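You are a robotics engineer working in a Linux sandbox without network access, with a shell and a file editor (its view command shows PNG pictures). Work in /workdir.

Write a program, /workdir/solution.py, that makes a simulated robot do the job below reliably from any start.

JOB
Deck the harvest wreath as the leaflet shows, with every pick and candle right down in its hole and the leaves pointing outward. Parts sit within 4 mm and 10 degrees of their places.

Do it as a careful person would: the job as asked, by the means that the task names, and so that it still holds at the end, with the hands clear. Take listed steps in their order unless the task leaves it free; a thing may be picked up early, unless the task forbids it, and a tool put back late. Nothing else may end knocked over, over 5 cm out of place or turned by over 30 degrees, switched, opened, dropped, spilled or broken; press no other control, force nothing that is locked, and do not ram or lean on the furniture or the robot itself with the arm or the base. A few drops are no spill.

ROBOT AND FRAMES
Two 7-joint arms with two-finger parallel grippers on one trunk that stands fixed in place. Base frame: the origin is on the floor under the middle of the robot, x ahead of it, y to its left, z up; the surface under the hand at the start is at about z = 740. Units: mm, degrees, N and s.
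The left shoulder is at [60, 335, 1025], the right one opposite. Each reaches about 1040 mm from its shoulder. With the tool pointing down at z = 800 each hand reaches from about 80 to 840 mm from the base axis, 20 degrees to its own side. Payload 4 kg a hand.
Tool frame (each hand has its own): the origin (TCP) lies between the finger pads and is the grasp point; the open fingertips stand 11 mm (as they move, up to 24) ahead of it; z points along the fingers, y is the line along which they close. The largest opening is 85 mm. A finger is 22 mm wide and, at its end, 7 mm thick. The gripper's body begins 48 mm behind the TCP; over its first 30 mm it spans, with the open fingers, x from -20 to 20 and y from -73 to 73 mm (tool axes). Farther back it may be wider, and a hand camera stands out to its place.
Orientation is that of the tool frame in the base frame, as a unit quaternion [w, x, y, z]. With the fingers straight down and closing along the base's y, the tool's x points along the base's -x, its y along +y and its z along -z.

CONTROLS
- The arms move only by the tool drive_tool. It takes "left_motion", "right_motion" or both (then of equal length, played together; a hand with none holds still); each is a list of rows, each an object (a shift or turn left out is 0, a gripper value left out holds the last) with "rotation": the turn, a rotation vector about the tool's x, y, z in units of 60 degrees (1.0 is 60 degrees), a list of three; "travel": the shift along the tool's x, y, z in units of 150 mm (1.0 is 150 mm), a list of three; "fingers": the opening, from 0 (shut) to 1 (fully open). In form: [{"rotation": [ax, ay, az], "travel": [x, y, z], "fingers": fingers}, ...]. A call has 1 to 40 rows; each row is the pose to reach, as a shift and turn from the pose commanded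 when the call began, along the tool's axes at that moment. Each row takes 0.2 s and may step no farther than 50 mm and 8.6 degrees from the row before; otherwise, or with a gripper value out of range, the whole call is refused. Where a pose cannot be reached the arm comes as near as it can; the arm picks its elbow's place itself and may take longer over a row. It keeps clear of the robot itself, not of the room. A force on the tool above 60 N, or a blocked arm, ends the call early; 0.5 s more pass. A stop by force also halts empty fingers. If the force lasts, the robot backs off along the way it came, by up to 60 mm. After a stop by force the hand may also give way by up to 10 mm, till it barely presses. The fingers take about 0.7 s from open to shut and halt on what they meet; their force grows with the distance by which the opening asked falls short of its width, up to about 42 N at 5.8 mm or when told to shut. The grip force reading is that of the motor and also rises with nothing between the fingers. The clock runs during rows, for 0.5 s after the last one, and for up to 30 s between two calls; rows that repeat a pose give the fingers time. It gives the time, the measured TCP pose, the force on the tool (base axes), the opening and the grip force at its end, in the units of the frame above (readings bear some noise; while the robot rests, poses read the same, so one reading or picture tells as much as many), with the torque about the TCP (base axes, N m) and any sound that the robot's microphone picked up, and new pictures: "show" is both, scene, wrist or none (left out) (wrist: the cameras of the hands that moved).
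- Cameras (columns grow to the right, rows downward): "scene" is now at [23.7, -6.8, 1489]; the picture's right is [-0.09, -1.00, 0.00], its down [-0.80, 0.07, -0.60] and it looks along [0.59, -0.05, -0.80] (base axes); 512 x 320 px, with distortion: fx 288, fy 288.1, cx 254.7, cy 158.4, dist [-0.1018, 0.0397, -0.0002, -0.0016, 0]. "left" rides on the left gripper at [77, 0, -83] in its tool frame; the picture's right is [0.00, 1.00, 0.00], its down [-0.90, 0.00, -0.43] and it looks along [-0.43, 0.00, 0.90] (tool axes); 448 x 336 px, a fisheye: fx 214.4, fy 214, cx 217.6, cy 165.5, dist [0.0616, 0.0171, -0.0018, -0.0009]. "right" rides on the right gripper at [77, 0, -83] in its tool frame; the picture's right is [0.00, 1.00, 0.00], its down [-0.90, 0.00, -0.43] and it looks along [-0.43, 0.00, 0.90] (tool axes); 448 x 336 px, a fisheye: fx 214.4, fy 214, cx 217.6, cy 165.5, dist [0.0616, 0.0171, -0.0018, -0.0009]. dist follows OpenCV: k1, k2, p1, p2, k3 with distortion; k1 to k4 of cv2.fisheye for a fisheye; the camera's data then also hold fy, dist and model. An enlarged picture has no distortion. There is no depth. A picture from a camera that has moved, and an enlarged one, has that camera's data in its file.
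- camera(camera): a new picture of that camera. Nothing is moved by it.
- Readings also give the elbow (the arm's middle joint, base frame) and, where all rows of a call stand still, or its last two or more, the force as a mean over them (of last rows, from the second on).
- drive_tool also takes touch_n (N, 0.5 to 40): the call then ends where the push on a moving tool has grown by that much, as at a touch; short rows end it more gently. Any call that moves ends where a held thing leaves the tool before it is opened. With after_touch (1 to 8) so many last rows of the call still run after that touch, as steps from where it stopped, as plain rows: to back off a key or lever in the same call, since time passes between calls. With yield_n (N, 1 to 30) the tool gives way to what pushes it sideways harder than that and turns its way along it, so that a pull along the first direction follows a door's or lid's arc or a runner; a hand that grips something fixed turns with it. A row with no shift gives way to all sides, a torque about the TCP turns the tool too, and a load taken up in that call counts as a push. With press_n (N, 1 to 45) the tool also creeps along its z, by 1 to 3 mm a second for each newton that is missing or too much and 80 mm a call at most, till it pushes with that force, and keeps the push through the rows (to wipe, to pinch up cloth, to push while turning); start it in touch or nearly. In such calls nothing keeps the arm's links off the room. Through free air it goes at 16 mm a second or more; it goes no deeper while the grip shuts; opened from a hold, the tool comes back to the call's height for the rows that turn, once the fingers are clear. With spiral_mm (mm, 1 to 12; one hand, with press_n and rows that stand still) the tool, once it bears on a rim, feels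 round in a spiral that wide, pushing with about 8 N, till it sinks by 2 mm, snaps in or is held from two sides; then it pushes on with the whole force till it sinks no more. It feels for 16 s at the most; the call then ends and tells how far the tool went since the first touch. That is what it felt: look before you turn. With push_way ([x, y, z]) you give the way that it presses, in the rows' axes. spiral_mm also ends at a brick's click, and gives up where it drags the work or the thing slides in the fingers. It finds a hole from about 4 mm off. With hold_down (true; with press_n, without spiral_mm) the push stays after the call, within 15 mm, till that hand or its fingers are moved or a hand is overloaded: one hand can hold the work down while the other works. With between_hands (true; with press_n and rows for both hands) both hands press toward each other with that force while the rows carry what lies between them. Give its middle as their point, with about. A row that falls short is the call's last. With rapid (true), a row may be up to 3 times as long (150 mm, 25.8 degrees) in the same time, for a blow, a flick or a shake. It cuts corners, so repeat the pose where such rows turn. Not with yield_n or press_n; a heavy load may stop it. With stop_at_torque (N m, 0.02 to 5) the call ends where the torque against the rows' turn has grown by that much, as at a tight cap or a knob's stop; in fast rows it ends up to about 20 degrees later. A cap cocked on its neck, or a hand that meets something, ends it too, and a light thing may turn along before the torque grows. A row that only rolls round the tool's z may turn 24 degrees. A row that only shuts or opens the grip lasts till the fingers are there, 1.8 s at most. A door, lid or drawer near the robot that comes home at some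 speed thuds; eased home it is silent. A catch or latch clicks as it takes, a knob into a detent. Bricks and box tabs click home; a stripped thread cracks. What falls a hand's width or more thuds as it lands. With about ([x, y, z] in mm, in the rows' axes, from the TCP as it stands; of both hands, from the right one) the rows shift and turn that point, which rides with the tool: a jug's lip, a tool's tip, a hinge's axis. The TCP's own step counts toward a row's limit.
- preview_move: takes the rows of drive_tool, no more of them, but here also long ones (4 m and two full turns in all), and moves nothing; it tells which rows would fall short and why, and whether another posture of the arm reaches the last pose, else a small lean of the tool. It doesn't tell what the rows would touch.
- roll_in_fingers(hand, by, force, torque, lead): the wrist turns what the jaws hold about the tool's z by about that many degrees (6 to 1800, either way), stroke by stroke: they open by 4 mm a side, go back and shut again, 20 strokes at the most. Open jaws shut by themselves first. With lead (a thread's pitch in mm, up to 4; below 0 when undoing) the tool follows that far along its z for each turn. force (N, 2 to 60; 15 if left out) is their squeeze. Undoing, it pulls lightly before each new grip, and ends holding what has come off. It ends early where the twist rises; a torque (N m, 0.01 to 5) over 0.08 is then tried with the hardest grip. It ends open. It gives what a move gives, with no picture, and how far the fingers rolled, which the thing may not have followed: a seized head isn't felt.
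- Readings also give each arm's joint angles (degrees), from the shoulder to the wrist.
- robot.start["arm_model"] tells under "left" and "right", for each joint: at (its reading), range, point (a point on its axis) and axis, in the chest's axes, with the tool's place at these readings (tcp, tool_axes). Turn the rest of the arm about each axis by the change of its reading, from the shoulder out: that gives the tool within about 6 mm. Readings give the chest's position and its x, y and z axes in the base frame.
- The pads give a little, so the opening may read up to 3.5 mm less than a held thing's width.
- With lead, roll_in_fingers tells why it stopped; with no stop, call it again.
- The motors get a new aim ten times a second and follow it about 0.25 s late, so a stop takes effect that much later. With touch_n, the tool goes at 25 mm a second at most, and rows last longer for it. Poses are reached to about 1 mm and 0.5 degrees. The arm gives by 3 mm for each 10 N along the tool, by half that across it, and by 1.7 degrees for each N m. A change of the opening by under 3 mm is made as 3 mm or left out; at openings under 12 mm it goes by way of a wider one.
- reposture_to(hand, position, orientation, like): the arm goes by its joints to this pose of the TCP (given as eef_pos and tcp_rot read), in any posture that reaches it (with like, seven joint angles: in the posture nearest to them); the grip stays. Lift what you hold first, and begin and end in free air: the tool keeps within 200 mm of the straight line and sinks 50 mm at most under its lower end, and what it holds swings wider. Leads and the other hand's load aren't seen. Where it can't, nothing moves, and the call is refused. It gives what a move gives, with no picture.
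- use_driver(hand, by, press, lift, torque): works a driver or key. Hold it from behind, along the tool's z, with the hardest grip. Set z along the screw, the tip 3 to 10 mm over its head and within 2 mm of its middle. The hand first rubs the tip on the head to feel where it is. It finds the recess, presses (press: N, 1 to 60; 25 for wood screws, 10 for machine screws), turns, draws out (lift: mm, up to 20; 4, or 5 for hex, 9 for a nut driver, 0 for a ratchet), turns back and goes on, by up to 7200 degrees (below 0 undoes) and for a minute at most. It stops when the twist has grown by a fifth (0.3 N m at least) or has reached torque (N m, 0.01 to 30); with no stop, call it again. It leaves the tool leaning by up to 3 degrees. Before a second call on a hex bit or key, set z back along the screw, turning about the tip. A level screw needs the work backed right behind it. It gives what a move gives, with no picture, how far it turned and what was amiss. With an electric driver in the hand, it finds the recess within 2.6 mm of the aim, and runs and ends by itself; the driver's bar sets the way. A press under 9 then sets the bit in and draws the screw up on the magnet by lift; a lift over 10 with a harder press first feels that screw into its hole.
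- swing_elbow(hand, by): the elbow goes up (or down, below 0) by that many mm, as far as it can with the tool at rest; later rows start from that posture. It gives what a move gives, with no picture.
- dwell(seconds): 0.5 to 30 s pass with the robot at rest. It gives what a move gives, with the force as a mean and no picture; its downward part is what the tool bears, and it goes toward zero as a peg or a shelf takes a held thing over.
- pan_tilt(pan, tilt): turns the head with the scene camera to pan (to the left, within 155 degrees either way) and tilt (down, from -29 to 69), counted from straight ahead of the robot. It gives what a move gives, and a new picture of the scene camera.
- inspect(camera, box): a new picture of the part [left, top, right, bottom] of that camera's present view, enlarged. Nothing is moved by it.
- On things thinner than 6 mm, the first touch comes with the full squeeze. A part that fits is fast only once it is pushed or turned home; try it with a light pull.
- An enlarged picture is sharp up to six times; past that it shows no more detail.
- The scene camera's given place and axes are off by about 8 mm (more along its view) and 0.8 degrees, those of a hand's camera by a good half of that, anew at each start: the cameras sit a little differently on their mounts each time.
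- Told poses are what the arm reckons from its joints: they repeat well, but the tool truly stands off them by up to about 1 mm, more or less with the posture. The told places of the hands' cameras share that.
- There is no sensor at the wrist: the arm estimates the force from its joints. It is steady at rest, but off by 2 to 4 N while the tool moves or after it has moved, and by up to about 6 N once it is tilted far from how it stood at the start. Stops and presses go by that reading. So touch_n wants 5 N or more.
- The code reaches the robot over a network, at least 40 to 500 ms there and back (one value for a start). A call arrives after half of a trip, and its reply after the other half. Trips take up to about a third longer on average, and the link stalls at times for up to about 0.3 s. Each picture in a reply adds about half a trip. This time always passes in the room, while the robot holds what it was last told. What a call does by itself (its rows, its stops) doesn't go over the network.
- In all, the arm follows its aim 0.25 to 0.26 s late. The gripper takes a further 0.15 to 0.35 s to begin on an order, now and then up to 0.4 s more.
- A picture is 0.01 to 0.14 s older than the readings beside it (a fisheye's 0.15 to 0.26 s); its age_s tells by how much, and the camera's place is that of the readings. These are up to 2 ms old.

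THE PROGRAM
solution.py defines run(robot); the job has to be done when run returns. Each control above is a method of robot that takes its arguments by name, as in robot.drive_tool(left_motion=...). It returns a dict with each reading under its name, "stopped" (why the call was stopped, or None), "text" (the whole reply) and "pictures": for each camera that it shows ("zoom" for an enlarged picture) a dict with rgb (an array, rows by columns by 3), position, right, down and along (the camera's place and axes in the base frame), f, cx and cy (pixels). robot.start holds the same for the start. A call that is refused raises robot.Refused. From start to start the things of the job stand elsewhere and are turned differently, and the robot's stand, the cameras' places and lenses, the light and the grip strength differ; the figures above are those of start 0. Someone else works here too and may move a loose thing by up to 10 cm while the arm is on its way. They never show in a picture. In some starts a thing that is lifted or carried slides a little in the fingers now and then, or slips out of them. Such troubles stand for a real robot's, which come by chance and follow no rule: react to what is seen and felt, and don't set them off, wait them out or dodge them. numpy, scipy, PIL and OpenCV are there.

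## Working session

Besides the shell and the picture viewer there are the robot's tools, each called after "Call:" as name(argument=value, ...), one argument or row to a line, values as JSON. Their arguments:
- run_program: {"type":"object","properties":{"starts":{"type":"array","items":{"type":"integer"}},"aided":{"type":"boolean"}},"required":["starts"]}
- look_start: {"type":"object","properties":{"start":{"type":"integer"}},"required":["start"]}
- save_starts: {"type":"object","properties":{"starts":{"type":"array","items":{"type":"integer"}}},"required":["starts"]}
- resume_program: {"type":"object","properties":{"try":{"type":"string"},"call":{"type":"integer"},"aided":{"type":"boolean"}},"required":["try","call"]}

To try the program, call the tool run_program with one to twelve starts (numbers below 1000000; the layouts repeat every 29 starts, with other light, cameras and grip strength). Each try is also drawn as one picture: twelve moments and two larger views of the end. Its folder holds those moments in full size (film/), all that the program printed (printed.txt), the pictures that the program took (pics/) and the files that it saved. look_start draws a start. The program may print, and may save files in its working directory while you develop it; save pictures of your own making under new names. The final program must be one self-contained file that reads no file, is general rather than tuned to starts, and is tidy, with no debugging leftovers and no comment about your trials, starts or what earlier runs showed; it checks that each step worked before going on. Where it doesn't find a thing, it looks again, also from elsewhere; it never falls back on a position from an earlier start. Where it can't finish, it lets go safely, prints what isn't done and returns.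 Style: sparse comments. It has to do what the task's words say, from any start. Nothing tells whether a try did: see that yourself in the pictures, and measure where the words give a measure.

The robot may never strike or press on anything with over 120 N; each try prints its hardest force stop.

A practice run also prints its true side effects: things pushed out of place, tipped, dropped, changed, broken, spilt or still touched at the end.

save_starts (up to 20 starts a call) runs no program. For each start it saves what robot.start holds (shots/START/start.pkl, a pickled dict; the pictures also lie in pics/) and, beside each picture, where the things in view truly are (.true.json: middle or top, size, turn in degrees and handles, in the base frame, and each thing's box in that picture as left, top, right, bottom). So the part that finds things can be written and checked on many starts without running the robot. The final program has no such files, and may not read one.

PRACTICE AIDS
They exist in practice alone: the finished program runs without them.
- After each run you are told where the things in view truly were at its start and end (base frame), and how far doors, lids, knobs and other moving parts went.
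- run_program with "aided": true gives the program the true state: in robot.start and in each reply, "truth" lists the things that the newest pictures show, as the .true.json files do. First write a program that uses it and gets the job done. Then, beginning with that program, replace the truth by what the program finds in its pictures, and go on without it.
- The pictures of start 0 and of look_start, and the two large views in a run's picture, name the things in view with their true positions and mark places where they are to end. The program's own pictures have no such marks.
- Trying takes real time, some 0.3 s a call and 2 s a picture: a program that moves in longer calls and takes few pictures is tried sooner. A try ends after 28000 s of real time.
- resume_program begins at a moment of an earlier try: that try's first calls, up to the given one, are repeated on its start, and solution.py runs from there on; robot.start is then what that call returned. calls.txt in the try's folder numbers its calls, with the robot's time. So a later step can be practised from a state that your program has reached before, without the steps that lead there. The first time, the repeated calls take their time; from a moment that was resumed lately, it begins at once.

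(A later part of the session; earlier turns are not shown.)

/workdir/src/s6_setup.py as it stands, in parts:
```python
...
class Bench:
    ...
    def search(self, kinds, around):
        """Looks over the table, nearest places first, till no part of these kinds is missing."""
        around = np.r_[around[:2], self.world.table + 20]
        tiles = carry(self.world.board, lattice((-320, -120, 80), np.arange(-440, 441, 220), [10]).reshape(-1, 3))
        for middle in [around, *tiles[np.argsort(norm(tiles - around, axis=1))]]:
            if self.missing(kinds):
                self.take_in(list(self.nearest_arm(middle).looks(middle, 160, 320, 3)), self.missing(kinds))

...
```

Call:
run_program(
  starts=[88,89,90,91],
  aided=true,
)

```text
start 88: the program ran to its end; ended at 1800 s after 978 calls; force stops 0; side effects: none; picture: runs/019_start88/film.png
truly, at the start (base frame, mm): vine wreath ring middle [603.0, -7.0, 762.0], turned -90.0 degrees; beeswax candle middle [645.0, 267.0, 792.0], turned -90.0 degrees; red leaf pick middle [474.0, 232.0, 750.0], turned 112.0 degrees; orange pumpkin pick middle [401.0, 187.0, 766.0], turned 57.0 degrees; pine cone pick middle [640.0, 182.0, 783.0], turned -90.0 degrees; beeswax candle middle [710.0, 267.0, 792.0], turned -90.0 degrees; yellow leaf pick middle [570.0, 286.0, 779.0], turned 0.0 degrees; white pumpkin pick middle [570.0, 183.0, 777.0], turned -90.0 degrees; pine cone pick middle [710.0, 182.0, 783.0], turned -90.0 degrees; beeswax candle middle [641.0, -283.0, 792.0], turned -90.0 degrees; red leaf pick middle [535.0, -410.0, 745.0], turned -98.0 degrees; orange pumpkin pick middle [467.0, -233.0, 775.0], turned 149.0 degrees; pine cone pick middle [637.0, -198.0, 783.0],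 turned -90.0 degrees; beeswax candle middle [706.0, -283.0, 792.0], turned -90.0 degrees; yellow leaf pick middle [566.0, -300.0, 779.0], turned 180.0 degrees; white pumpkin pick middle [567.0, -197.0, 777.0], turned -90.0 degrees
truly, at the end (base frame, mm): vine wreath ring middle [603.0, -7.0, 762.0], turned -90.0 degrees; beeswax candle middle [676.0, 65.0, 797.0], turned -99.0 degrees; red leaf pick middle [492.0, 27.0, 785.0], turned 108.0 degrees; orange pumpkin pick middle [501.0, -7.0, 783.0], turned 124.0 degrees; pine cone pick middle [509.0, -45.0, 789.0], turned 130.0 degrees; beeswax candle middle [531.0, -79.0, 797.0], turned -87.0 degrees; yellow leaf pick middle [652.0, 103.0, 784.0], turned -27.0 degrees; white pumpkin pick middle [604.0, 95.0, 783.0], turned -90.0 degrees; pine cone pick middle [565.0, 87.0, 789.0], turned -139.0 degrees; beeswax candle middle [531.0, 65.0, 797.0], turned -133.0 degrees; red leaf pick middle [715.0, -54.0, 784.0], turned -112.0 degrees; orange pumpkin pick middle [706.0, -8.0, 783.0], turned -179.0 degrees; pine cone pick middle [642.0, -102.0, 789.0], turned -110.0 degrees; beeswax candle middle [675.0, -81.0, 797.0], turned -90.0 degrees; yellow leaf pick middle [558.0, -119.0, 785.0], turned 161.0 degrees; white pumpkin pick middle [603.0, -110.0, 783.0], turned -139.0 degrees
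Trying again, as the orange pumpkin slipped.
Trying again, as the orange pumpkin slipped.
Trying again, as no way to put the red leaf right.
Trying again, as no way to put the red leaf right.
Trying again, as no way to put the red leaf right.
Not in place: red leaf.

start 89: the program ran to its end; ended at 1845 s after 994 calls; force stops 0; side effects: none; picture: runs/019_start89/film.png
truly, at the start (base frame, mm): vine wreath ring middle [605.0, -15.0, 762.0], turned -90.0 degrees; beeswax candle middle [645.0, 260.0, 792.0], turned -90.0 degrees; red leaf pick middle [444.0, 243.0, 749.0], turned -131.0 degrees; orange pumpkin pick middle [439.0, 135.0, 766.0], turned -156.0 degrees; pine cone pick middle [640.0, 175.0, 783.0], turned -90.0 degrees; beeswax candle middle [710.0, 260.0, 792.0], turned -90.0 degrees; yellow leaf pick middle [561.0, 262.0, 772.0], turned 173.0 degrees; white pumpkin pick middle [549.0, 194.0, 776.0], turned -30.0 degrees; pine cone pick middle [710.0, 175.0, 783.0], turned -90.0 degrees; beeswax candle middle [645.0, -290.0, 792.0], turned -90.0 degrees; red leaf pick middle [430.0, -351.0, 745.0], turned -107.0 degrees; orange pumpkin pick middle [458.0, -243.0, 766.0], turned -126.0 degrees; pine cone pick middle [640.0, -205.0, 783.0], turned -90.0 degrees; beeswax candle middle [710.0, -290.0, 792.0], turned -90.0 degrees; yellow leaf pick middle [570.0, -308.0, 779.0], turned -180.0 degrees; white pumpkin pick middle [585.0, -186.0, 777.0], turned -115.0 degrees
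truly, at the end (base frame, mm): vine wreath ring middle [606.0, -15.0, 762.0], turned -90.0 degrees; beeswax candle middle [534.0, 57.0, 797.0], turned -52.0 degrees; red leaf pick middle [717.0, -63.0, 784.0], turned -116.0 degrees; orange pumpkin pick middle [708.0, -15.0, 783.0], turned -140.0 degrees; pine cone pick middle [700.0, 24.0, 789.0], turned 112.0 degrees; beeswax candle middle [678.0, 57.0, 797.0], turned -90.0 degrees; yellow leaf pick middle [652.0, 97.0, 784.0], turned -22.0 degrees; white pumpkin pick middle [606.0, 87.0, 783.0], turned -94.0 degrees; pine cone pick middle [567.0, 79.0, 789.0], turned 121.0 degrees; beeswax candle middle [678.0, -87.0, 797.0], turned -171.0 degrees; red leaf pick middle [495.0, 20.0, 785.0], turned 105.0 degrees; orange pumpkin pick middle [504.0, -15.0, 783.0], turned 29.0 degrees; pine cone pick middle [511.0, -53.0, 789.0], turned -52.0 degrees; beeswax candle middle [533.0, -87.0, 797.0], turned -41.0 degrees; yellow leaf pick middle [558.0, -125.0, 785.0], turned 154.0 degrees; white pumpkin pick middle [606.0, -117.0, 783.0], turned -112.0 degrees
Trying again, as there is no room to take the pine cone.
Trying again, as the yellow leaf has moved.
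Trying again, as no way to put the red leaf right.
Trying again, as no way to put the red leaf right.
Trying again, as no way to put the red leaf right.
Not in place: red leaf.

start 90: the program ran to its end; ended at 323 s after 158 calls; force stops 0; side effects: none; picture: runs/019_start90/film.png
truly, at the start (base frame, mm): vine wreath ring middle [605.0, -15.0, 762.0], turned -90.0 degrees; beeswax candle middle [645.0, 260.0, 792.0], turned -90.0 degrees; red leaf pick middle [495.0, 244.0, 777.0], turned -116.0 degrees; orange pumpkin pick middle [474.0, 158.0, 775.0], turned 20.0 degrees; pine cone pick middle [640.0, 175.0, 783.0], turned -90.0 degrees; beeswax candle middle [710.0, 260.0, 792.0], turned -90.0 degrees; yellow leaf pick middle [570.0, 278.0, 779.0], turned 0.0 degrees; white pumpkin pick middle [570.0, 175.0, 777.0], turned -90.0 degrees; pine cone pick middle [710.0, 175.0, 783.0], turned -90.0 degrees; beeswax candle middle [645.0, -290.0, 792.0], turned -90.0 degrees; red leaf pick middle [489.0, -302.0, 763.0], turned 3.0 degrees; orange pumpkin pick middle [420.0, -225.0, 766.0], turned 161.0 degrees; pine cone pick middle [640.0, -205.0, 783.0], turned -90.0 degrees; beeswax candle middle [710.0, -290.0, 792.0], turned -90.0 degrees; yellow leaf pick middle [573.0, -382.0, 745.0], turned -80.0 degrees; white pumpkin pick middle [556.0, -185.0, 776.0], turned 65.0 degrees
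truly, at the end (base frame, mm): vine wreath ring middle [605.0, -15.0, 762.0], turned -90.0 degrees; beeswax candle middle [645.0, 260.0, 792.0], turned -90.0 degrees; red leaf pick middle [495.0, 244.0, 777.0], turned -116.0 degrees; orange pumpkin pick middle [474.0, 158.0, 775.0], turned 20.0 degrees; pine cone pick middle [640.0, 175.0, 783.0], turned -90.0 degrees; beeswax candle middle [710.0, 260.0, 792.0], turned -90.0 degrees; yellow leaf pick middle [570.0, 278.0, 779.0], turned 0.0 degrees; white pumpkin pick middle [570.0, 175.0, 777.0], turned -90.0 degrees; pine cone pick middle [710.0, 175.0, 783.0], turned -90.0 degrees; beeswax candle middle [645.0, -290.0, 792.0], turned -90.0 degrees; red leaf pick middle [489.0, -302.0, 763.0], turned 3.0 degrees; orange pumpkin pick middle [420.0, -225.0, 766.0], turned 161.0 degrees; pine cone pick middle [640.0, -205.0, 783.0], turned -90.0 degrees; beeswax candle middle [710.0, -290.0, 792.0], turned -90.0 degrees; yellow leaf pick middle [573.0, -382.0, 745.0], turned -80.0 degrees; white pumpkin pick middle [556.0, -185.0, 776.0], turned 65.0 degrees
Stopped, as the ring's holes were not found.
Not in place: orange pumpkin, red leaf, candle, pine cone, white pumpkin, yellow leaf, candle, pine cone, orange pumpkin, red leaf, candle, pine cone, white pumpkin, yellow leaf, candle, pine cone.

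start 91: the program ran to its end; ended at 1739 s after 933 calls; force stops 0; side effects: none; picture: runs/019_start91/film.png
truly, at the start (base frame, mm): vine wreath ring middle [601.0, -33.0, 762.0], turned 85.0 degrees; beeswax candle middle [645.0, 260.0, 792.0], turned -90.0 degrees; red leaf pick middle [485.0, 311.0, 750.0], turned -2.0 degrees; orange pumpkin pick middle [500.0, 175.0, 777.0], turned -90.0 degrees; pine cone pick middle [640.0, 175.0, 783.0], turned -90.0 degrees; beeswax candle middle [710.0, 260.0, 792.0], turned -90.0 degrees; yellow leaf pick middle [576.0, 313.0, 750.0], turned -18.0 degrees; white pumpkin pick middle [558.0, 204.0, 775.0], turned 131.0 degrees; pine cone pick middle [738.0, 190.0, 781.0], turned 75.0 degrees; beeswax candle middle [645.0, -290.0, 792.0], turned -90.0 degrees; red leaf pick middle [447.0, -380.0, 745.0], turned 125.0 degrees; orange pumpkin pick middle [418.0, -175.0, 766.0], turned -110.0 degrees; pine cone pick middle [640.0, -205.0, 783.0], turned -90.0 degrees; beeswax candle middle [710.0, -290.0, 792.0], turned -90.0 degrees; yellow leaf pick middle [570.0, -308.0, 779.0], turned -180.0 degrees; white pumpkin pick middle [570.0, -205.0, 777.0], turned -90.0 degrees
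truly, at the end (base frame, mm): vine wreath ring middle [599.0, -30.0, 762.0], turned 86.0 degrees; beeswax candle middle [532.0, 48.0, 797.0], turned 48.0 degrees; red leaf pick middle [490.0, 24.0, 784.0], turned 65.0 degrees; orange pumpkin pick middle [497.0, -23.0, 783.0], turned 91.0 degrees; pine cone pick middle [695.0, 2.0, 789.0], turned 180.0 degrees; beeswax candle middle [521.0, -96.0, 797.0], turned 29.0 degrees; yellow leaf pick middle [545.0, -138.0, 784.0], turned 153.0 degrees; white pumpkin pick middle [605.0, 72.0, 783.0], turned -145.0 degrees; pine cone pick middle [566.0, 67.0, 789.0], turned -42.0 degrees; beeswax candle middle [676.0, 37.0, 797.0], turned -24.0 degrees; red leaf pick middle [706.0, -83.0, 785.0], turned -116.0 degrees; orange pumpkin pick middle [701.0, -37.0, 783.0], turned -70.0 degrees; pine cone pick middle [631.0, -126.0, 789.0], turned -119.0 degrees; beeswax candle middle [666.0, -107.0, 797.0], turned -73.0 degrees; yellow leaf pick middle [653.0, 77.0, 785.0], turned -28.0 degrees; white pumpkin pick middle [592.0, -132.0, 783.0], turned 1.0 degrees
Trying again, as there is no room to take the pine cone.
The wreath is decked.
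```

```bash
cd /workdir; export OMP_NUM_THREADS=1; cat runs/019_start90/dbg.txt | head; python sf.py 019_start90 v:0-2,9-11,18,27 4 380
```

```text
#   52 c  3 v6 f0   reposture right True [  88.   30.   36.  121.   66.   22. -118.] [  25.   38.  -52.  119.   91.   68. -133.]
#  105 c  4 v13 f0   reposture right True [ -86.   47. -117.   99.   42.  103.   60.] [-43.   0. -13. 100.   0.  80. 119.]
#  167 c  6 v20 f0   reposture right True [  93.   36.   43.  109.   34.   29. -119.] [  31.   42.  -50.  107.   83.   75. -154.]
#  215 c  8 v27 f0   reposture right True [ -87.   45. -116.   99.   41.  101.   63.] [-43.   0. -13. 100.   0.  80. 119.]
#  267 c 10 v33 f0   reposture right True [  96.   38.   49.  110.   26.   27. -112.] [  31.   42.  -50.  107.   83.   74. -154.]
#  281 c 10 v34 f0   reposture right True [-24.  71. -98.  52.  43.  92.  14.] [-17.  51. -42.  53.  -8.  85.  41.]
  313 c 11 v39 f0 TROUBLE the ring's holes were not found
  321 c 11 v39 f0 END
```

View /workdir/v/a.png

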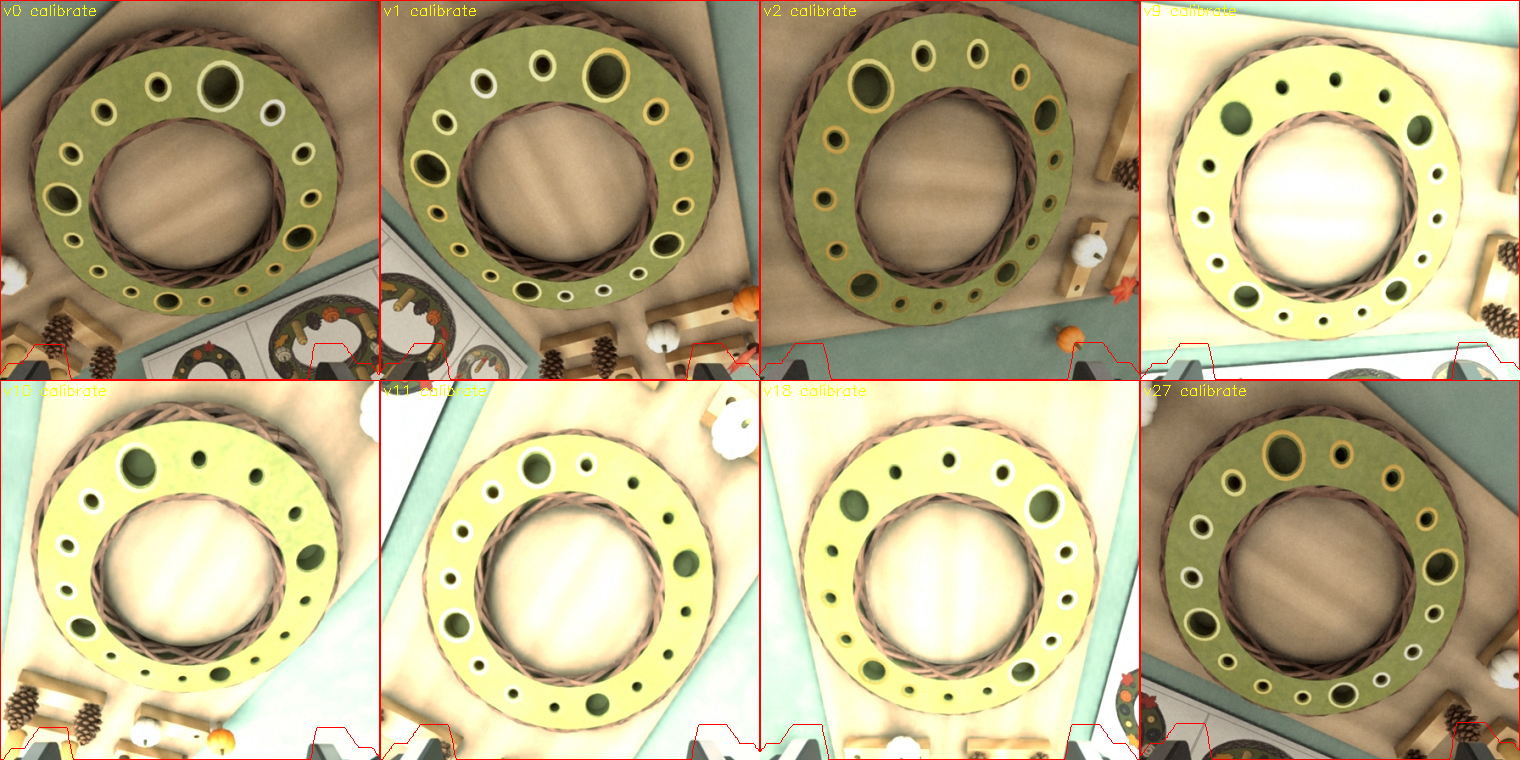

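```bash
cd /workdir; export OMP_NUM_THREADS=1; ls runs/019_start90 runs/019_start90/pics | head -70 | tr '\n' ' '; cat > t7.py <<'E'
import glob,cv2,numpy as np,json,os
for f in sorted(glob.glob('runs/019_start90/pics/*.png')):
    im=cv2.imread(f); print(os.path.basename(f),im.shape[:2],im.reshape(-1,3).mean(0)[::-1].round(),(im.max(2)>=253).mean().round(2),end=' | ')
E
python t7.py; cat runs/019_start90/pics/000_right.json | head -c 900; python - <<'E'
import cv2,numpy as np,glob
ims=[cv2.resize(cv2.imread(f),(448,336)) for f in sorted(glob.glob('/workdir/runs/019_start90/pics/000_*.png'))]
cv2.imwrite('/workdir/v/a.png',np.hstack(ims))
E
```

```text
runs/019_start90: calls.txt dbg.txt end.jpg film film.png leaflet.jpg log.pkl pics printed.txt solution.py  runs/019_start90/pics: 000_left.json 000_left.png 000_right.json 000_right.png 000_scene.json 000_scene.png 003_zoom.json 003_zoom.png 007_zoom.json 007_zoom.png 013_zoom.json 013_zoom.png 018_zoom.json 018_zoom.png 022_zoom.json 022_zoom.png 028_zoom.json 028_zoom.png 032_zoom.json 032_zoom.png 038_zoom.json 038_zoom.png 042_zoom.json 042_zoom.png 046_zoom.json 046_zoom.png 050_zoom.json 050_zoom.png 056_zoom.json 056_zoom.png 060_zoom.json 060_zoom.png 064_zoom.json 064_zoom.png 065_zoom.json 065_zoom.png 075_zoom.json 075_zoom.png 080_zoom.json 080_zoom.png 084_zoom.json 084_zoom.png 089_zoom.json 089_zoom.png 092_zoom.json 092_zoom.png 097_zoom.json 097_zoom.png 101_zoom.json 101_zoom.png 106_zoom.json 106_zoom.png 109_zoom.json 109_zoom.png 113_zoom.json 113_zoom.png 117_zoom.json 000_left.png (336, 448) [128. 129. 109.] 0.0 | 000_right.png (336, 448) [213. 210. 193.] 0.63 | 000_scene.png (320, 512) [135. 127. 109.] 0.01 | 003_zoom.png (320, 512) [171. 162. 136.] 0.09 | 007_zoom.png (448, 448) [132. 120.  86.]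 0.0 | 013_zoom.png (448, 448) [141. 128.  92.] 0.0 | 018_zoom.png (448, 448) [133. 122.  87.] 0.0 | 022_zoom.png (448, 448) [135. 124.  89.] 0.0 | 028_zoom.png (448, 448) [231. 222. 175.] 0.69 | 032_zoom.png (448, 448) [237. 231. 177.] 0.73 | 038_zoom.png (448, 448) [231. 224. 181.] 0.72 | 042_zoom.png (448, 448) [230. 221. 166.] 0.65 | 046_zoom.png (448, 448) [231. 222. 168.] 0.67 | 050_zoom.png (448, 448) [234. 228. 178.] 0.73 | 056_zoom.png (448, 448) [231. 222. 168.] 0.65 | 060_zoom.png (448, 448) [238. 232. 181.] 0.75 | 064_zoom.png (448, 448) [232. 223. 178.] 0.71 | 065_zoom.png (320, 512) [172. 164. 136.] 0.09 | 075_zoom.png (448, 448) [143. 131.  96.] 0.0 | 080_zoom.png (448, 448) [136. 126.  90.] 0.0 | 084_zoom.png (448, 448) [138. 126.  91.] 0.0 | 089_zoom.png (448, 448) [131. 120.  86.] 0.0 | 092_zoom.png (448, 448) [230. 221. 174.] 0.69 | 097_zoom.png (448, 448) [238. 234. 182.] 0.76 | 101_zoom.png (448, 448) [238. 230. 181.] 0.77 | 106_zoom.png (448, 448) [218. 208. 157.] 0.52 | 109_zoom.png (448, 448) [234. 229. 183.] 0.73 | 113_zoom.png (448, 448) [236. 229. 179.] 0.73 | 117_zoom.png (448, 448) [232. 226. 180.] 0.72 | 121_zoom.png (448, 448) [240. 232. 193.] 0.79 | 125_zoom.png (448, 448) [227. 218. 164.] 0.59 | 126_zoom.png (320, 512) [167. 159. 132.] 0.07 | 129_zoom.png (448, 448) [130. 119.  84.] 0.0 | 138_zoom.png (448, 448) [133. 122.  88.] 0.0 | 141_zoom.png (448, 448) [132. 120.  86.] 0.0 | 144_zoom.png (448, 448) [131. 120.  88.] 0.0 | 148_zoom.png (448, 448) [233. 225. 181.] 0.73 | 154_zoom.png (448, 448) [233. 227. 176.] 0.7 | 157_zoom.png (448, 448) [240. 235. 183.] 0.78 | 162_zoom.png (448, 448) [226. 218. 172.] 0.68 | 169_zoom.png (448, 448) [231. 223. 171.] 0.67 | 172_zoom.png (448, 448) [240. 234. 187.] 0.79 | 175_zoom.png (448, 448) [234.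 226. 185.] 0.74 | 180_zoom.png (448, 448) [237. 232. 187.] 0.77 | 183_zoom.png (448, 448) [226. 218. 160.] 0.47 | 187_zoom.png (320, 512) [194. 179. 153.] 0.33 | 188_zoom.png (320, 512) [174. 163. 132.] 0.07 | 189_zoom.png (320, 512) [178. 147. 100.] 0.05 | 190_zoom.png (320, 512) [172. 143.  96.] 0.03 | 191_zoom.png (320, 512) [152. 135.  96.] 0.0 | 192_zoom.png (320, 512) [170. 144.  95.] 0.03 | 193_zoom.png (320, 512) [176. 149. 108.] 0.06 | {"position": [335.9, -203.5, 1179.6], "right": [-0.0005, 1.0, 0.0015], "down": [0.9025, -0.0002, 0.4308], "along": [0.4308, 0.0016, -0.9025], "f": 214.4, "cx": 217.6, "cy": 165.5, "fy": 214.0, "dist": [0.0616, 0.0171, -0.0018, -0.0009], "model": "fisheye", "age_s": 0.234}
```

View /workdir/v/a.png

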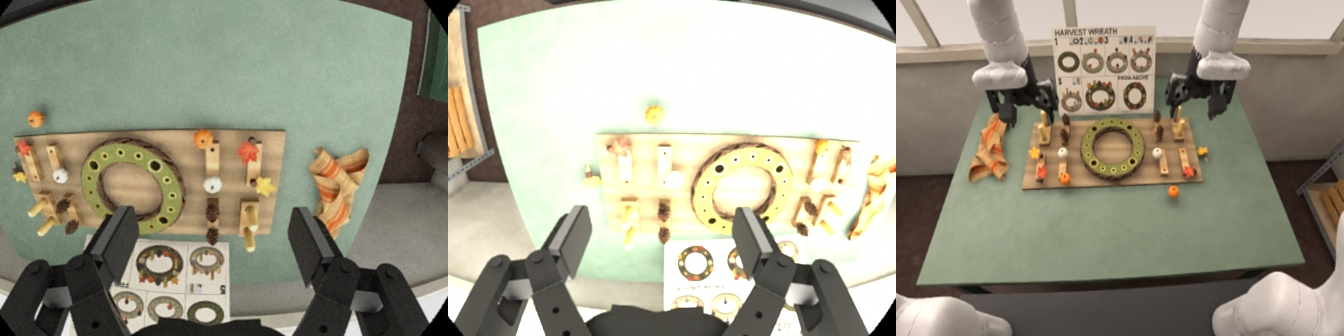

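Call:
save_starts(
  starts=[100,101,102,103,104,105,106,107,108,109,110,111,112,113,114,115,116,117,118,119],
)

```text
shots/100: start.pkl, pics/000_scene.true.json, pics/000_right.true.json, pics/000_left.true.json
shots/101: start.pkl, pics/000_scene.true.json, pics/000_right.true.json, pics/000_left.true.json
shots/102: start.pkl, pics/000_scene.true.json, pics/000_right.true.json, pics/000_left.true.json
shots/103: start.pkl, pics/000_scene.true.json, pics/000_right.true.json, pics/000_left.true.json
shots/104: start.pkl, pics/000_scene.true.json, pics/000_right.true.json, pics/000_left.true.json
shots/105: start.pkl, pics/000_scene.true.json, pics/000_right.true.json, pics/000_left.true.json
shots/106: start.pkl, pics/000_scene.true.json, pics/000_right.true.json, pics/000_left.true.json
shots/107: start.pkl, pics/000_scene.true.json, pics/000_right.true.json, pics/000_left.true.json
shots/108: start.pkl, pics/000_scene.true.json, pics/000_right.true.json, pics/000_left.true.json
shots/109: start.pkl, pics/000_scene.true.json, pics/000_right.true.json, pics/000_left.true.json
shots/110: start.pkl, pics/000_scene.true.json, pics/000_right.true.json, pics/000_left.true.json
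shots/111: start.pkl, pics/000_scene.true.json, pics/000_right.true.json, pics/000_left.true.json
shots/112: start.pkl, pics/000_scene.true.json, pics/000_right.true.json, pics/000_left.true.json
shots/113: start.pkl, pics/000_scene.true.json, pics/000_right.true.json, pics/000_left.true.json
shots/114: start.pkl, pics/000_scene.true.json, pics/000_right.true.json, pics/000_left.true.json
shots/115: start.pkl, pics/000_scene.true.json, pics/000_right.true.json, pics/000_left.true.json
shots/116: start.pkl, pics/000_scene.true.json, pics/000_right.true.json, pics/000_left.true.json
shots/117: start.pkl, pics/000_scene.true.json, pics/000_right.true.json, pics/000_left.true.json
shots/118: start.pkl, pics/000_scene.true.json, pics/000_right.true.json, pics/000_left.true.json
shots/119: start.pkl, pics/000_scene.true.json, pics/000_right.true.json, pics/000_left.true.json
```

```bash
cd /workdir; export OMP_NUM_THREADS=1; ls shots/100 shots/100/pics; cat > camstat.py <<'E'
import glob,cv2,numpy as np,re,sys
R={}
for f in glob.glob('shots/*/pics/000_*.png')+glob.glob('runs/*/pics/000_*.png'):
    s=int(re.search(r'(?:shots/|start)(\d+)',f).group(1)); c=f.split('000_')[1][:-4]
    if (s,c) in R or c not in('left','right','scene'): continue
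    im=cv2.imread(f)[...,::-1].astype(np.float32); h,w=im.shape[:2]; m=im[h//8:h*5//8,w//5:w*4//5]
    g=m[...,1]; noise=np.median(np.abs(g-cv2.blur(g,(3,3))))
    sharp=np.percentile(np.abs(cv2.Laplacian(cv2.GaussianBlur(g,(0,0),0.6),cv2.CV_32F)),98)/np.percentile(np.abs(cv2.Laplacian(cv2.GaussianBlur(g,(0,0),2),cv2.CV_32F)),98)
    R[s,c]=(np.median(g),(m.max(2)>=253).mean(),noise,sharp,np.median(m[...,0]/(g+1)),np.median(m[...,2]/(g+1)),f)
if __name__=='__main__':
  print(len(R)//3,'starts')
  for cams in (('left','right'),('scene',)):
    K=[k for k in R if k[1] in cams]
    for i,n in enumerate(('light','clipped','noise','sharp','r/g','b/g')):
        K.sort(key=lambda k:R[k][i]); f=lambda k:'%d%s:%.3g'%(k[0],k[1][0],R[k][i])
        print(cams[0],n,'|',*map(f,K[:5]),'| med %.3g |'%R[K[len(K)//2]][i],*map(f,K[-9:]))
E
python camstat.py
```

```text
shots/100:
pics
start.pkl

shots/100/pics:
000_left.json
000_left.png
000_left.true.json
000_right.json
000_right.png
000_right.true.json
000_scene.json
000_scene.png
000_scene.true.json
96 starts
left light | 38l:76 110r:80 108l:85 9l:85 107l:93 | med 175 | 74l:203 115r:204 73l:204 119l:205 40r:210 114r:214 20l:219 70l:222 90r:255
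left clipped | 38l:0 108l:0 76l:0 2r:0 25r:0 | med 0.0106 | 119l:0.118 40r:0.122 115r:0.126 28l:0.131 62l:0.133 74l:0.143 114r:0.151 70l:0.159 90r:0.907
left noise | 90r:0.333 19l:0.444 38l:0.556 25r:0.556 105l:0.556 | med 0.889 | 81r:1.56 69r:1.56 70l:1.56 40l:1.67 82l:1.67 83r:1.67 16r:1.67 22l:1.78 113r:1.78
left sharp | 9l:2.36 108l:2.59 19l:2.82 103r:2.89 17l:2.94 | med 4.27 | 0l:5.8 16r:5.8 111r:5.81 62r:5.82 18r:5.88 117l:5.88 1r:5.9 65l:6.08 51r:6.08
left r/g | 88r:0.844 61r:0.848 105r:0.849 67l:0.85 40l:0.851 | med 0.919 | 80l:1.15 22l:1.15 61l:1.15 9l:1.15 64l:1.16 84l:1.17 38l:1.18 103l:1.18 107l:1.2
left b/g | 34l:0.729 103l:0.733 22l:0.744 15l:0.745 84l:0.745 | med 0.857 | 77r:0.901 112l:0.903 24l:0.904 39r:0.904 79l:0.91 91r:0.91 85l:0.916 76l:0.92 90r:0.973
scene light | 114s:107 71s:111 83s:113 31s:113 63s:114 | med 140 | 1s:159 54s:160 76s:163 6s:165 34s:167 12s:170 101s:170 9s:175 7s:180
scene clipped | 114s:0 83s:0 31s:0 63s:0 69s:0 | med 0.00155 | 61s:0.0499 66s:0.0553 6s:0.0609 34s:0.0653 7s:0.0746 35s:0.0943 9s:0.138 12s:0.155 101s:0.163
scene noise | 1s:1 67s:1.11 63s:1.11 37s:1.11 73s:1.11 | med 1.56 | 8s:2.33 113s:2.33 85s:2.33 31s:2.44 32s:2.44 106s:2.44 23s:2.44 68s:2.56 61s:2.67
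scene sharp | 20s:4.48 63s:4.52 1s:4.55 73s:4.6 7s:4.71 | med 5.97 | 8s:7.36 31s:7.36 15s:7.53 34s:7.57 23s:7.66 17s:7.69 30s:7.71 89s:7.75 105s:8.15
scene r/g | 54s:0.876 64s:0.926 86s:0.957 20s:0.961 107s:0.969 | med 1.02 | 5s:1.06 102s:1.07 26s:1.07 103s:1.07 38s:1.07 105s:1.08 110s:1.08 83s:1.08 90s:1.09
scene b/g | 83s:0.814 105s:0.816 90s:0.82 37s:0.821 26s:0.829 | med 0.871 | 68s:0.904 25s:0.906 6s:0.908 9s:0.909 3s:0.911 76s:0.919 24s:0.92 20s:0.921 86s:0.929
```

Call:
save_starts(
  starts=[120,121,122,123,124,125,126,127,128,129,130,131,132,133,134,135,136,137,138,139],
)

```text
shots/120: start.pkl, pics/000_scene.true.json, pics/000_right.true.json, pics/000_left.true.json
shots/121: start.pkl, pics/000_scene.true.json, pics/000_right.true.json, pics/000_left.true.json
shots/122: start.pkl, pics/000_scene.true.json, pics/000_right.true.json, pics/000_left.true.json
shots/123: start.pkl, pics/000_scene.true.json, pics/000_right.true.json, pics/000_left.true.json
shots/124: start.pkl, pics/000_scene.true.json, pics/000_right.true.json, pics/000_left.true.json
shots/125: start.pkl, pics/000_scene.true.json, pics/000_right.true.json, pics/000_left.true.json
shots/126: start.pkl, pics/000_scene.true.json, pics/000_right.true.json, pics/000_left.true.json
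shots/127: start.pkl, pics/000_scene.true.json, pics/000_right.true.json, pics/000_left.true.json
shots/128: start.pkl, pics/000_scene.true.json, pics/000_right.true.json, pics/000_left.true.json
shots/129: start.pkl, pics/000_scene.true.json, pics/000_right.true.json, pics/000_left.true.json
shots/130: start.pkl, pics/000_scene.true.json, pics/000_right.true.json, pics/000_left.true.json
shots/131: start.pkl, pics/000_scene.true.json, pics/000_right.true.json, pics/000_left.true.json
shots/132: start.pkl, pics/000_scene.true.json, pics/000_right.true.json, pics/000_left.true.json
shots/133: start.pkl, pics/000_scene.true.json, pics/000_right.true.json, pics/000_left.true.json
shots/134: start.pkl, pics/000_scene.true.json, pics/000_right.true.json, pics/000_left.true.json
shots/135: start.pkl, pics/000_scene.true.json, pics/000_right.true.json, pics/000_left.true.json
shots/136: start.pkl, pics/000_scene.true.json, pics/000_right.true.json, pics/000_left.true.json
shots/137: start.pkl, pics/000_scene.true.json, pics/000_right.true.json, pics/000_left.true.json
shots/138: start.pkl, pics/000_scene.true.json, pics/000_right.true.json, pics/000_left.true.json
shots/139: start.pkl, pics/000_scene.true.json, pics/000_right.true.json, pics/000_left.true.json
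```

Call:
save_starts(
  starts=[140,141,142,143,144,145,146,147,148,149,150,151,152,153,154,155,156,157,158,159],
)

```text
shots/140: start.pkl, pics/000_scene.true.json, pics/000_right.true.json, pics/000_left.true.json
shots/141: start.pkl, pics/000_scene.true.json, pics/000_right.true.json, pics/000_left.true.json
shots/142: start.pkl, pics/000_scene.true.json, pics/000_right.true.json, pics/000_left.true.json
shots/143: start.pkl, pics/000_scene.true.json, pics/000_right.true.json, pics/000_left.true.json
shots/144: start.pkl, pics/000_scene.true.json, pics/000_right.true.json, pics/000_left.true.json
shots/145: start.pkl, pics/000_scene.true.json, pics/000_right.true.json, pics/000_left.true.json
shots/146: start.pkl, pics/000_scene.true.json, pics/000_right.true.json, pics/000_left.true.json
shots/147: start.pkl, pics/000_scene.true.json, pics/000_right.true.json, pics/000_left.true.json
shots/148: start.pkl, pics/000_scene.true.json, pics/000_right.true.json, pics/000_left.true.json
shots/149: start.pkl, pics/000_scene.true.json, pics/000_right.true.json, pics/000_left.true.json
shots/150: start.pkl, pics/000_scene.true.json, pics/000_right.true.json, pics/000_left.true.json
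shots/151: start.pkl, pics/000_scene.true.json, pics/000_right.true.json, pics/000_left.true.json
shots/152: start.pkl, pics/000_scene.true.json, pics/000_right.true.json, pics/000_left.true.json
shots/153: start.pkl, pics/000_scene.true.json, pics/000_right.true.json, pics/000_left.true.json
shots/154: start.pkl, pics/000_scene.true.json, pics/000_right.true.json, pics/000_left.true.json
shots/155: start.pkl, pics/000_scene.true.json, pics/000_right.true.json, pics/000_left.true.json
shots/156: start.pkl, pics/000_scene.true.json, pics/000_right.true.json, pics/000_left.true.json
shots/157: start.pkl, pics/000_scene.true.json, pics/000_right.true.json, pics/000_left.true.json
shots/158: start.pkl, pics/000_scene.true.json, pics/000_right.true.json, pics/000_left.true.json
shots/159: start.pkl, pics/000_scene.true.json, pics/000_right.true.json, pics/000_left.true.json
```

Call:
save_starts(
  starts=[160,161,162,163,164,165,166,167,168,169,170,171,172,173,174,175,176,177,178,179],
)

```text
shots/160: start.pkl, pics/000_scene.true.json, pics/000_right.true.json, pics/000_left.true.json
shots/161: start.pkl, pics/000_scene.true.json, pics/000_right.true.json, pics/000_left.true.json
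shots/162: start.pkl, pics/000_scene.true.json, pics/000_right.true.json, pics/000_left.true.json
shots/163: start.pkl, pics/000_scene.true.json, pics/000_right.true.json, pics/000_left.true.json
shots/164: start.pkl, pics/000_scene.true.json, pics/000_right.true.json, pics/000_left.true.json
shots/165: start.pkl, pics/000_scene.true.json, pics/000_right.true.json, pics/000_left.true.json
shots/166: start.pkl, pics/000_scene.true.json, pics/000_right.true.json, pics/000_left.true.json
shots/167: start.pkl, pics/000_scene.true.json, pics/000_right.true.json, pics/000_left.true.json
shots/168: start.pkl, pics/000_scene.true.json, pics/000_right.true.json, pics/000_left.true.json
shots/169: start.pkl, pics/000_scene.true.json, pics/000_right.true.json, pics/000_left.true.json
shots/170: start.pkl, pics/000_scene.true.json, pics/000_right.true.json, pics/000_left.true.json
shots/171: start.pkl, pics/000_scene.true.json, pics/000_right.true.json, pics/000_left.true.json
shots/172: start.pkl, pics/000_scene.true.json, pics/000_right.true.json, pics/000_left.true.json
shots/173: start.pkl, pics/000_scene.true.json, pics/000_right.true.json, pics/000_left.true.json
shots/174: start.pkl, pics/000_scene.true.json, pics/000_right.true.json, pics/000_left.true.json
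shots/175: start.pkl, pics/000_scene.true.json, pics/000_right.true.json, pics/000_left.true.json
shots/176: start.pkl, pics/000_scene.true.json, pics/000_right.true.json, pics/000_left.true.json
shots/177: start.pkl, pics/000_scene.true.json, pics/000_right.true.json, pics/000_left.true.json
shots/178: start.pkl, pics/000_scene.true.json, pics/000_right.true.json, pics/000_left.true.json
shots/179: start.pkl, pics/000_scene.true.json, pics/000_right.true.json, pics/000_left.true.json
```

Call:
save_starts(
  starts=[180,181,182,183,184,185,186,187,188,189,190,191,192,193,194,195,196,197,198,199],
)

```text
shots/180: start.pkl, pics/000_scene.true.json, pics/000_right.true.json, pics/000_left.true.json
shots/181: start.pkl, pics/000_scene.true.json, pics/000_right.true.json, pics/000_left.true.json
shots/182: start.pkl, pics/000_scene.true.json, pics/000_right.true.json, pics/000_left.true.json
shots/183: start.pkl, pics/000_scene.true.json, pics/000_right.true.json, pics/000_left.true.json
shots/184: start.pkl, pics/000_scene.true.json, pics/000_right.true.json, pics/000_left.true.json
shots/185: start.pkl, pics/000_scene.true.json, pics/000_right.true.json, pics/000_left.true.json
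shots/186: start.pkl, pics/000_scene.true.json, pics/000_right.true.json, pics/000_left.true.json
shots/187: start.pkl, pics/000_scene.true.json, pics/000_right.true.json, pics/000_left.true.json
shots/188: start.pkl, pics/000_scene.true.json, pics/000_right.true.json, pics/000_left.true.json
shots/189: start.pkl, pics/000_scene.true.json, pics/000_right.true.json, pics/000_left.true.json
shots/190: start.pkl, pics/000_scene.true.json, pics/000_right.true.json, pics/000_left.true.json
shots/191: start.pkl, pics/000_scene.true.json, pics/000_right.true.json, pics/000_left.true.json
shots/192: start.pkl, pics/000_scene.true.json, pics/000_right.true.json, pics/000_left.true.json
shots/193: start.pkl, pics/000_scene.true.json, pics/000_right.true.json, pics/000_left.true.json
shots/194: start.pkl, pics/000_scene.true.json, pics/000_right.true.json, pics/000_left.true.json
shots/195: start.pkl, pics/000_scene.true.json, pics/000_right.true.json, pics/000_left.true.json
shots/196: start.pkl, pics/000_scene.true.json, pics/000_right.true.json, pics/000_left.true.json
shots/197: start.pkl, pics/000_scene.true.json, pics/000_right.true.json, pics/000_left.true.json
shots/198: start.pkl, pics/000_scene.true.json, pics/000_right.true.json, pics/000_left.true.json
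shots/199: start.pkl, pics/000_scene.true.json, pics/000_right.true.json, pics/000_left.true.json
```

Call:
save_starts(
  starts=[200,201,202,203,204,205,206,207,208,209,210,211,212,213,214,215,216,217,218,219],
)

```text
shots/200: start.pkl, pics/000_scene.true.json, pics/000_right.true.json, pics/000_left.true.json
shots/201: start.pkl, pics/000_scene.true.json, pics/000_right.true.json, pics/000_left.true.json
shots/202: start.pkl, pics/000_scene.true.json, pics/000_right.true.json, pics/000_left.true.json
shots/203: start.pkl, pics/000_scene.true.json, pics/000_right.true.json, pics/000_left.true.json
shots/204: start.pkl, pics/000_scene.true.json, pics/000_right.true.json, pics/000_left.true.json
shots/205: start.pkl, pics/000_scene.true.json, pics/000_right.true.json, pics/000_left.true.json
shots/206: start.pkl, pics/000_scene.true.json, pics/000_right.true.json, pics/000_left.true.json
shots/207: start.pkl, pics/000_scene.true.json, pics/000_right.true.json, pics/000_left.true.json
shots/208: start.pkl, pics/000_scene.true.json, pics/000_right.true.json, pics/000_left.true.json
shots/209: start.pkl, pics/000_scene.true.json, pics/000_right.true.json, pics/000_left.true.json
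shots/210: start.pkl, pics/000_scene.true.json, pics/000_right.true.json, pics/000_left.true.json
shots/211: start.pkl, pics/000_scene.true.json, pics/000_right.true.json, pics/000_left.true.json
shots/212: start.pkl, pics/000_scene.true.json, pics/000_right.true.json, pics/000_left.true.json
shots/213: start.pkl, pics/000_scene.true.json, pics/000_right.true.json, pics/000_left.true.json
shots/214: start.pkl, pics/000_scene.true.json, pics/000_right.true.json, pics/000_left.true.json
shots/215: start.pkl, pics/000_scene.true.json, pics/000_right.true.json, pics/000_left.true.json
shots/216: start.pkl, pics/000_scene.true.json, pics/000_right.true.json, pics/000_left.true.json
shots/217: start.pkl, pics/000_scene.true.json, pics/000_right.true.json, pics/000_left.true.json
shots/218: start.pkl, pics/000_scene.true.json, pics/000_right.true.json, pics/000_left.true.json
shots/219: start.pkl, pics/000_scene.true.json, pics/000_right.true.json, pics/000_left.true.json
```

Call:
save_starts(
  starts=[220,221,222,223,224,225,226,227,228,229,230,231,232,233,234,235,236,237,238,239],
)

```text
shots/220: start.pkl, pics/000_scene.true.json, pics/000_right.true.json, pics/000_left.true.json
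shots/221: start.pkl, pics/000_scene.true.json, pics/000_right.true.json, pics/000_left.true.json
shots/222: start.pkl, pics/000_scene.true.json, pics/000_right.true.json, pics/000_left.true.json
shots/223: start.pkl, pics/000_scene.true.json, pics/000_right.true.json, pics/000_left.true.json
shots/224: start.pkl, pics/000_scene.true.json, pics/000_right.true.json, pics/000_left.true.json
shots/225: start.pkl, pics/000_scene.true.json, pics/000_right.true.json, pics/000_left.true.json
shots/226: start.pkl, pics/000_scene.true.json, pics/000_right.true.json, pics/000_left.true.json
shots/227: start.pkl, pics/000_scene.true.json, pics/000_right.true.json, pics/000_left.true.json
shots/228: start.pkl, pics/000_scene.true.json, pics/000_right.true.json, pics/000_left.true.json
shots/229: start.pkl, pics/000_scene.true.json, pics/000_right.true.json, pics/000_left.true.json
shots/230: start.pkl, pics/000_scene.true.json, pics/000_right.true.json, pics/000_left.true.json
shots/231: start.pkl, pics/000_scene.true.json, pics/000_right.true.json, pics/000_left.true.json
shots/232: start.pkl, pics/000_scene.true.json, pics/000_right.true.json, pics/000_left.true.json
shots/233: start.pkl, pics/000_scene.true.json, pics/000_right.true.json, pics/000_left.true.json
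shots/234: start.pkl, pics/000_scene.true.json, pics/000_right.true.json, pics/000_left.true.json
shots/235: start.pkl, pics/000_scene.true.json, pics/000_right.true.json, pics/000_left.true.json
shots/236: start.pkl, pics/000_scene.true.json, pics/000_right.true.json, pics/000_left.true.json
shots/237: start.pkl, pics/000_scene.true.json, pics/000_right.true.json, pics/000_left.true.json
shots/238: start.pkl, pics/000_scene.true.json, pics/000_right.true.json, pics/000_left.true.json
shots/239: start.pkl, pics/000_scene.true.json, pics/000_right.true.json, pics/000_left.true.json
```

Call:
save_starts(
  starts=[240,241,242,243,244,245,246,247,248,249,250,251,252,253,254,255,256,257,258,259],
)

```text
shots/240: start.pkl, pics/000_scene.true.json, pics/000_right.true.json, pics/000_left.true.json
shots/241: start.pkl, pics/000_scene.true.json, pics/000_right.true.json, pics/000_left.true.json
shots/242: start.pkl, pics/000_scene.true.json, pics/000_right.true.json, pics/000_left.true.json
shots/243: start.pkl, pics/000_scene.true.json, pics/000_right.true.json, pics/000_left.true.json
shots/244: start.pkl, pics/000_scene.true.json, pics/000_right.true.json, pics/000_left.true.json
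shots/245: start.pkl, pics/000_scene.true.json, pics/000_right.true.json, pics/000_left.true.json
shots/246: start.pkl, pics/000_scene.true.json, pics/000_right.true.json, pics/000_left.true.json
shots/247: start.pkl, pics/000_scene.true.json, pics/000_right.true.json, pics/000_left.true.json
shots/248: start.pkl, pics/000_scene.true.json, pics/000_right.true.json, pics/000_left.true.json
shots/249: start.pkl, pics/000_scene.true.json, pics/000_right.true.json, pics/000_left.true.json
shots/250: start.pkl, pics/000_scene.true.json, pics/000_right.true.json, pics/000_left.true.json
shots/251: start.pkl, pics/000_scene.true.json, pics/000_right.true.json, pics/000_left.true.json
shots/252: start.pkl, pics/000_scene.true.json, pics/000_right.true.json, pics/000_left.true.json
shots/253: start.pkl, pics/000_scene.true.json, pics/000_right.true.json, pics/000_left.true.json
shots/254: start.pkl, pics/000_scene.true.json, pics/000_right.true.json, pics/000_left.true.json
shots/255: start.pkl, pics/000_scene.true.json, pics/000_right.true.json, pics/000_left.true.json
shots/256: start.pkl, pics/000_scene.true.json, pics/000_right.true.json, pics/000_left.true.json
shots/257: start.pkl, pics/000_scene.true.json, pics/000_right.true.json, pics/000_left.true.json
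shots/258: start.pkl, pics/000_scene.true.json, pics/000_right.true.json, pics/000_left.true.json
shots/259: start.pkl, pics/000_scene.true.json, pics/000_right.true.json, pics/000_left.true.json
```

```bash
cd /workdir; export OMP_NUM_THREADS=1; python camstat.py
```

```text
236 starts
left light | 193r:65 224r:68 164l:74 193l:74 136l:74 | med 174 | 163l:214 114r:214 233r:215 20l:219 135l:219 140r:222 70l:222 194r:229 90r:255
left clipped | 193r:0 224r:0 193l:0 38l:0 251r:0 | med 0.0122 | 62l:0.133 146l:0.143 74l:0.143 123r:0.144 114r:0.151 70l:0.159 233r:0.187 140r:0.211 90r:0.907
left noise | 90r:0.333 19l:0.444 222r:0.444 224r:0.556 38l:0.556 | med 0.889 | 176r:1.67 236r:1.67 126r:1.67 83r:1.67 16r:1.67 22l:1.78 181l:1.78 113r:1.78 180l:1.89
left sharp | 224r:2.22 9l:2.36 193l:2.43 108l:2.59 251r:2.71 | med 4.23 | 214r:5.81 62r:5.82 18r:5.88 117l:5.88 1r:5.9 180r:5.91 188l:5.99 65l:6.08 51r:6.08
left r/g | 235l:0.827 163r:0.834 223r:0.84 88r:0.844 162r:0.845 | med 0.918 | 245l:1.17 224r:1.17 252l:1.17 124l:1.17 165l:1.18 38l:1.18 103l:1.18 107l:1.2 136l:1.68
left b/g | 136l:0.719 208l:0.72 34l:0.729 103l:0.733 233l:0.74 | med 0.857 | 235l:0.913 85l:0.916 158l:0.916 255l:0.918 76l:0.92 193r:0.922 169l:0.932 223r:0.938 90r:0.973
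scene light | 152s:96 148s:100 114s:107 189s:110 205s:110 | med 141 | 176s:168 12s:170 101s:170 252s:171 220s:174 172s:174 9s:175 7s:180 136s:181
scene clipped | 152s:0 148s:0 114s:0 189s:0 205s:0 | med 0.00195 | 176s:0.0905 213s:0.0934 35s:0.0943 220s:0.106 147s:0.12 9s:0.138 172s:0.144 12s:0.155 101s:0.163
scene noise | 233s:0.778 193s:0.889 138s:0.889 175s:0.889 189s:1 | med 1.56 | 209s:2.56 128s:2.56 231s:2.56 68s:2.56 169s:2.56 186s:2.56 61s:2.67 258s:2.67 177s:2.78
scene sharp | 176s:4.45 20s:4.48 63s:4.52 223s:4.55 1s:4.55 | med 5.96 | 30s:7.71 239s:7.71 137s:7.72 212s:7.72 89s:7.75 258s:7.77 130s:7.87 162s:8.04 105s:8.15
scene r/g | 54s:0.876 238s:0.892 175s:0.915 64s:0.926 204s:0.93 | med 1.02 | 208s:1.08 105s:1.08 190s:1.08 110s:1.08 83s:1.08 90s:1.09 234s:1.09 259s:1.1 153s:1.12
scene b/g | 153s:0.811 83s:0.814 105s:0.816 90s:0.82 37s:0.821 | med 0.868 | 76s:0.919 24s:0.92 20s:0.921 133s:0.921 200s:0.925 223s:0.927 86s:0.929 204s:0.94 136s:0.964
```

```bash
cd /workdir; export OMP_NUM_THREADS=1; python - <<'E'
import cv2,numpy as np
ims=[]
for s,c in ((193,'right'),(193,'left'),(224,'right'),(136,'left'),(164,'left'),(251,'right'),(140,'right'),(233,'right'),(194,'right'),(152,'scene'),(136,'scene'),(101,'scene')):
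    im=cv2.resize(cv2.imread(f'shots/{s}/pics/000_{c}.png'),(380,285)); cv2.putText(im,f'{s}{c}',(3,16),0,0.6,(0,0,255),2); ims.append(im)
cv2.imwrite('v/a.png',np.vstack([np.hstack(ims[i:i+4]) for i in (0,4,8)]))
E
```

```text
(no output)
```

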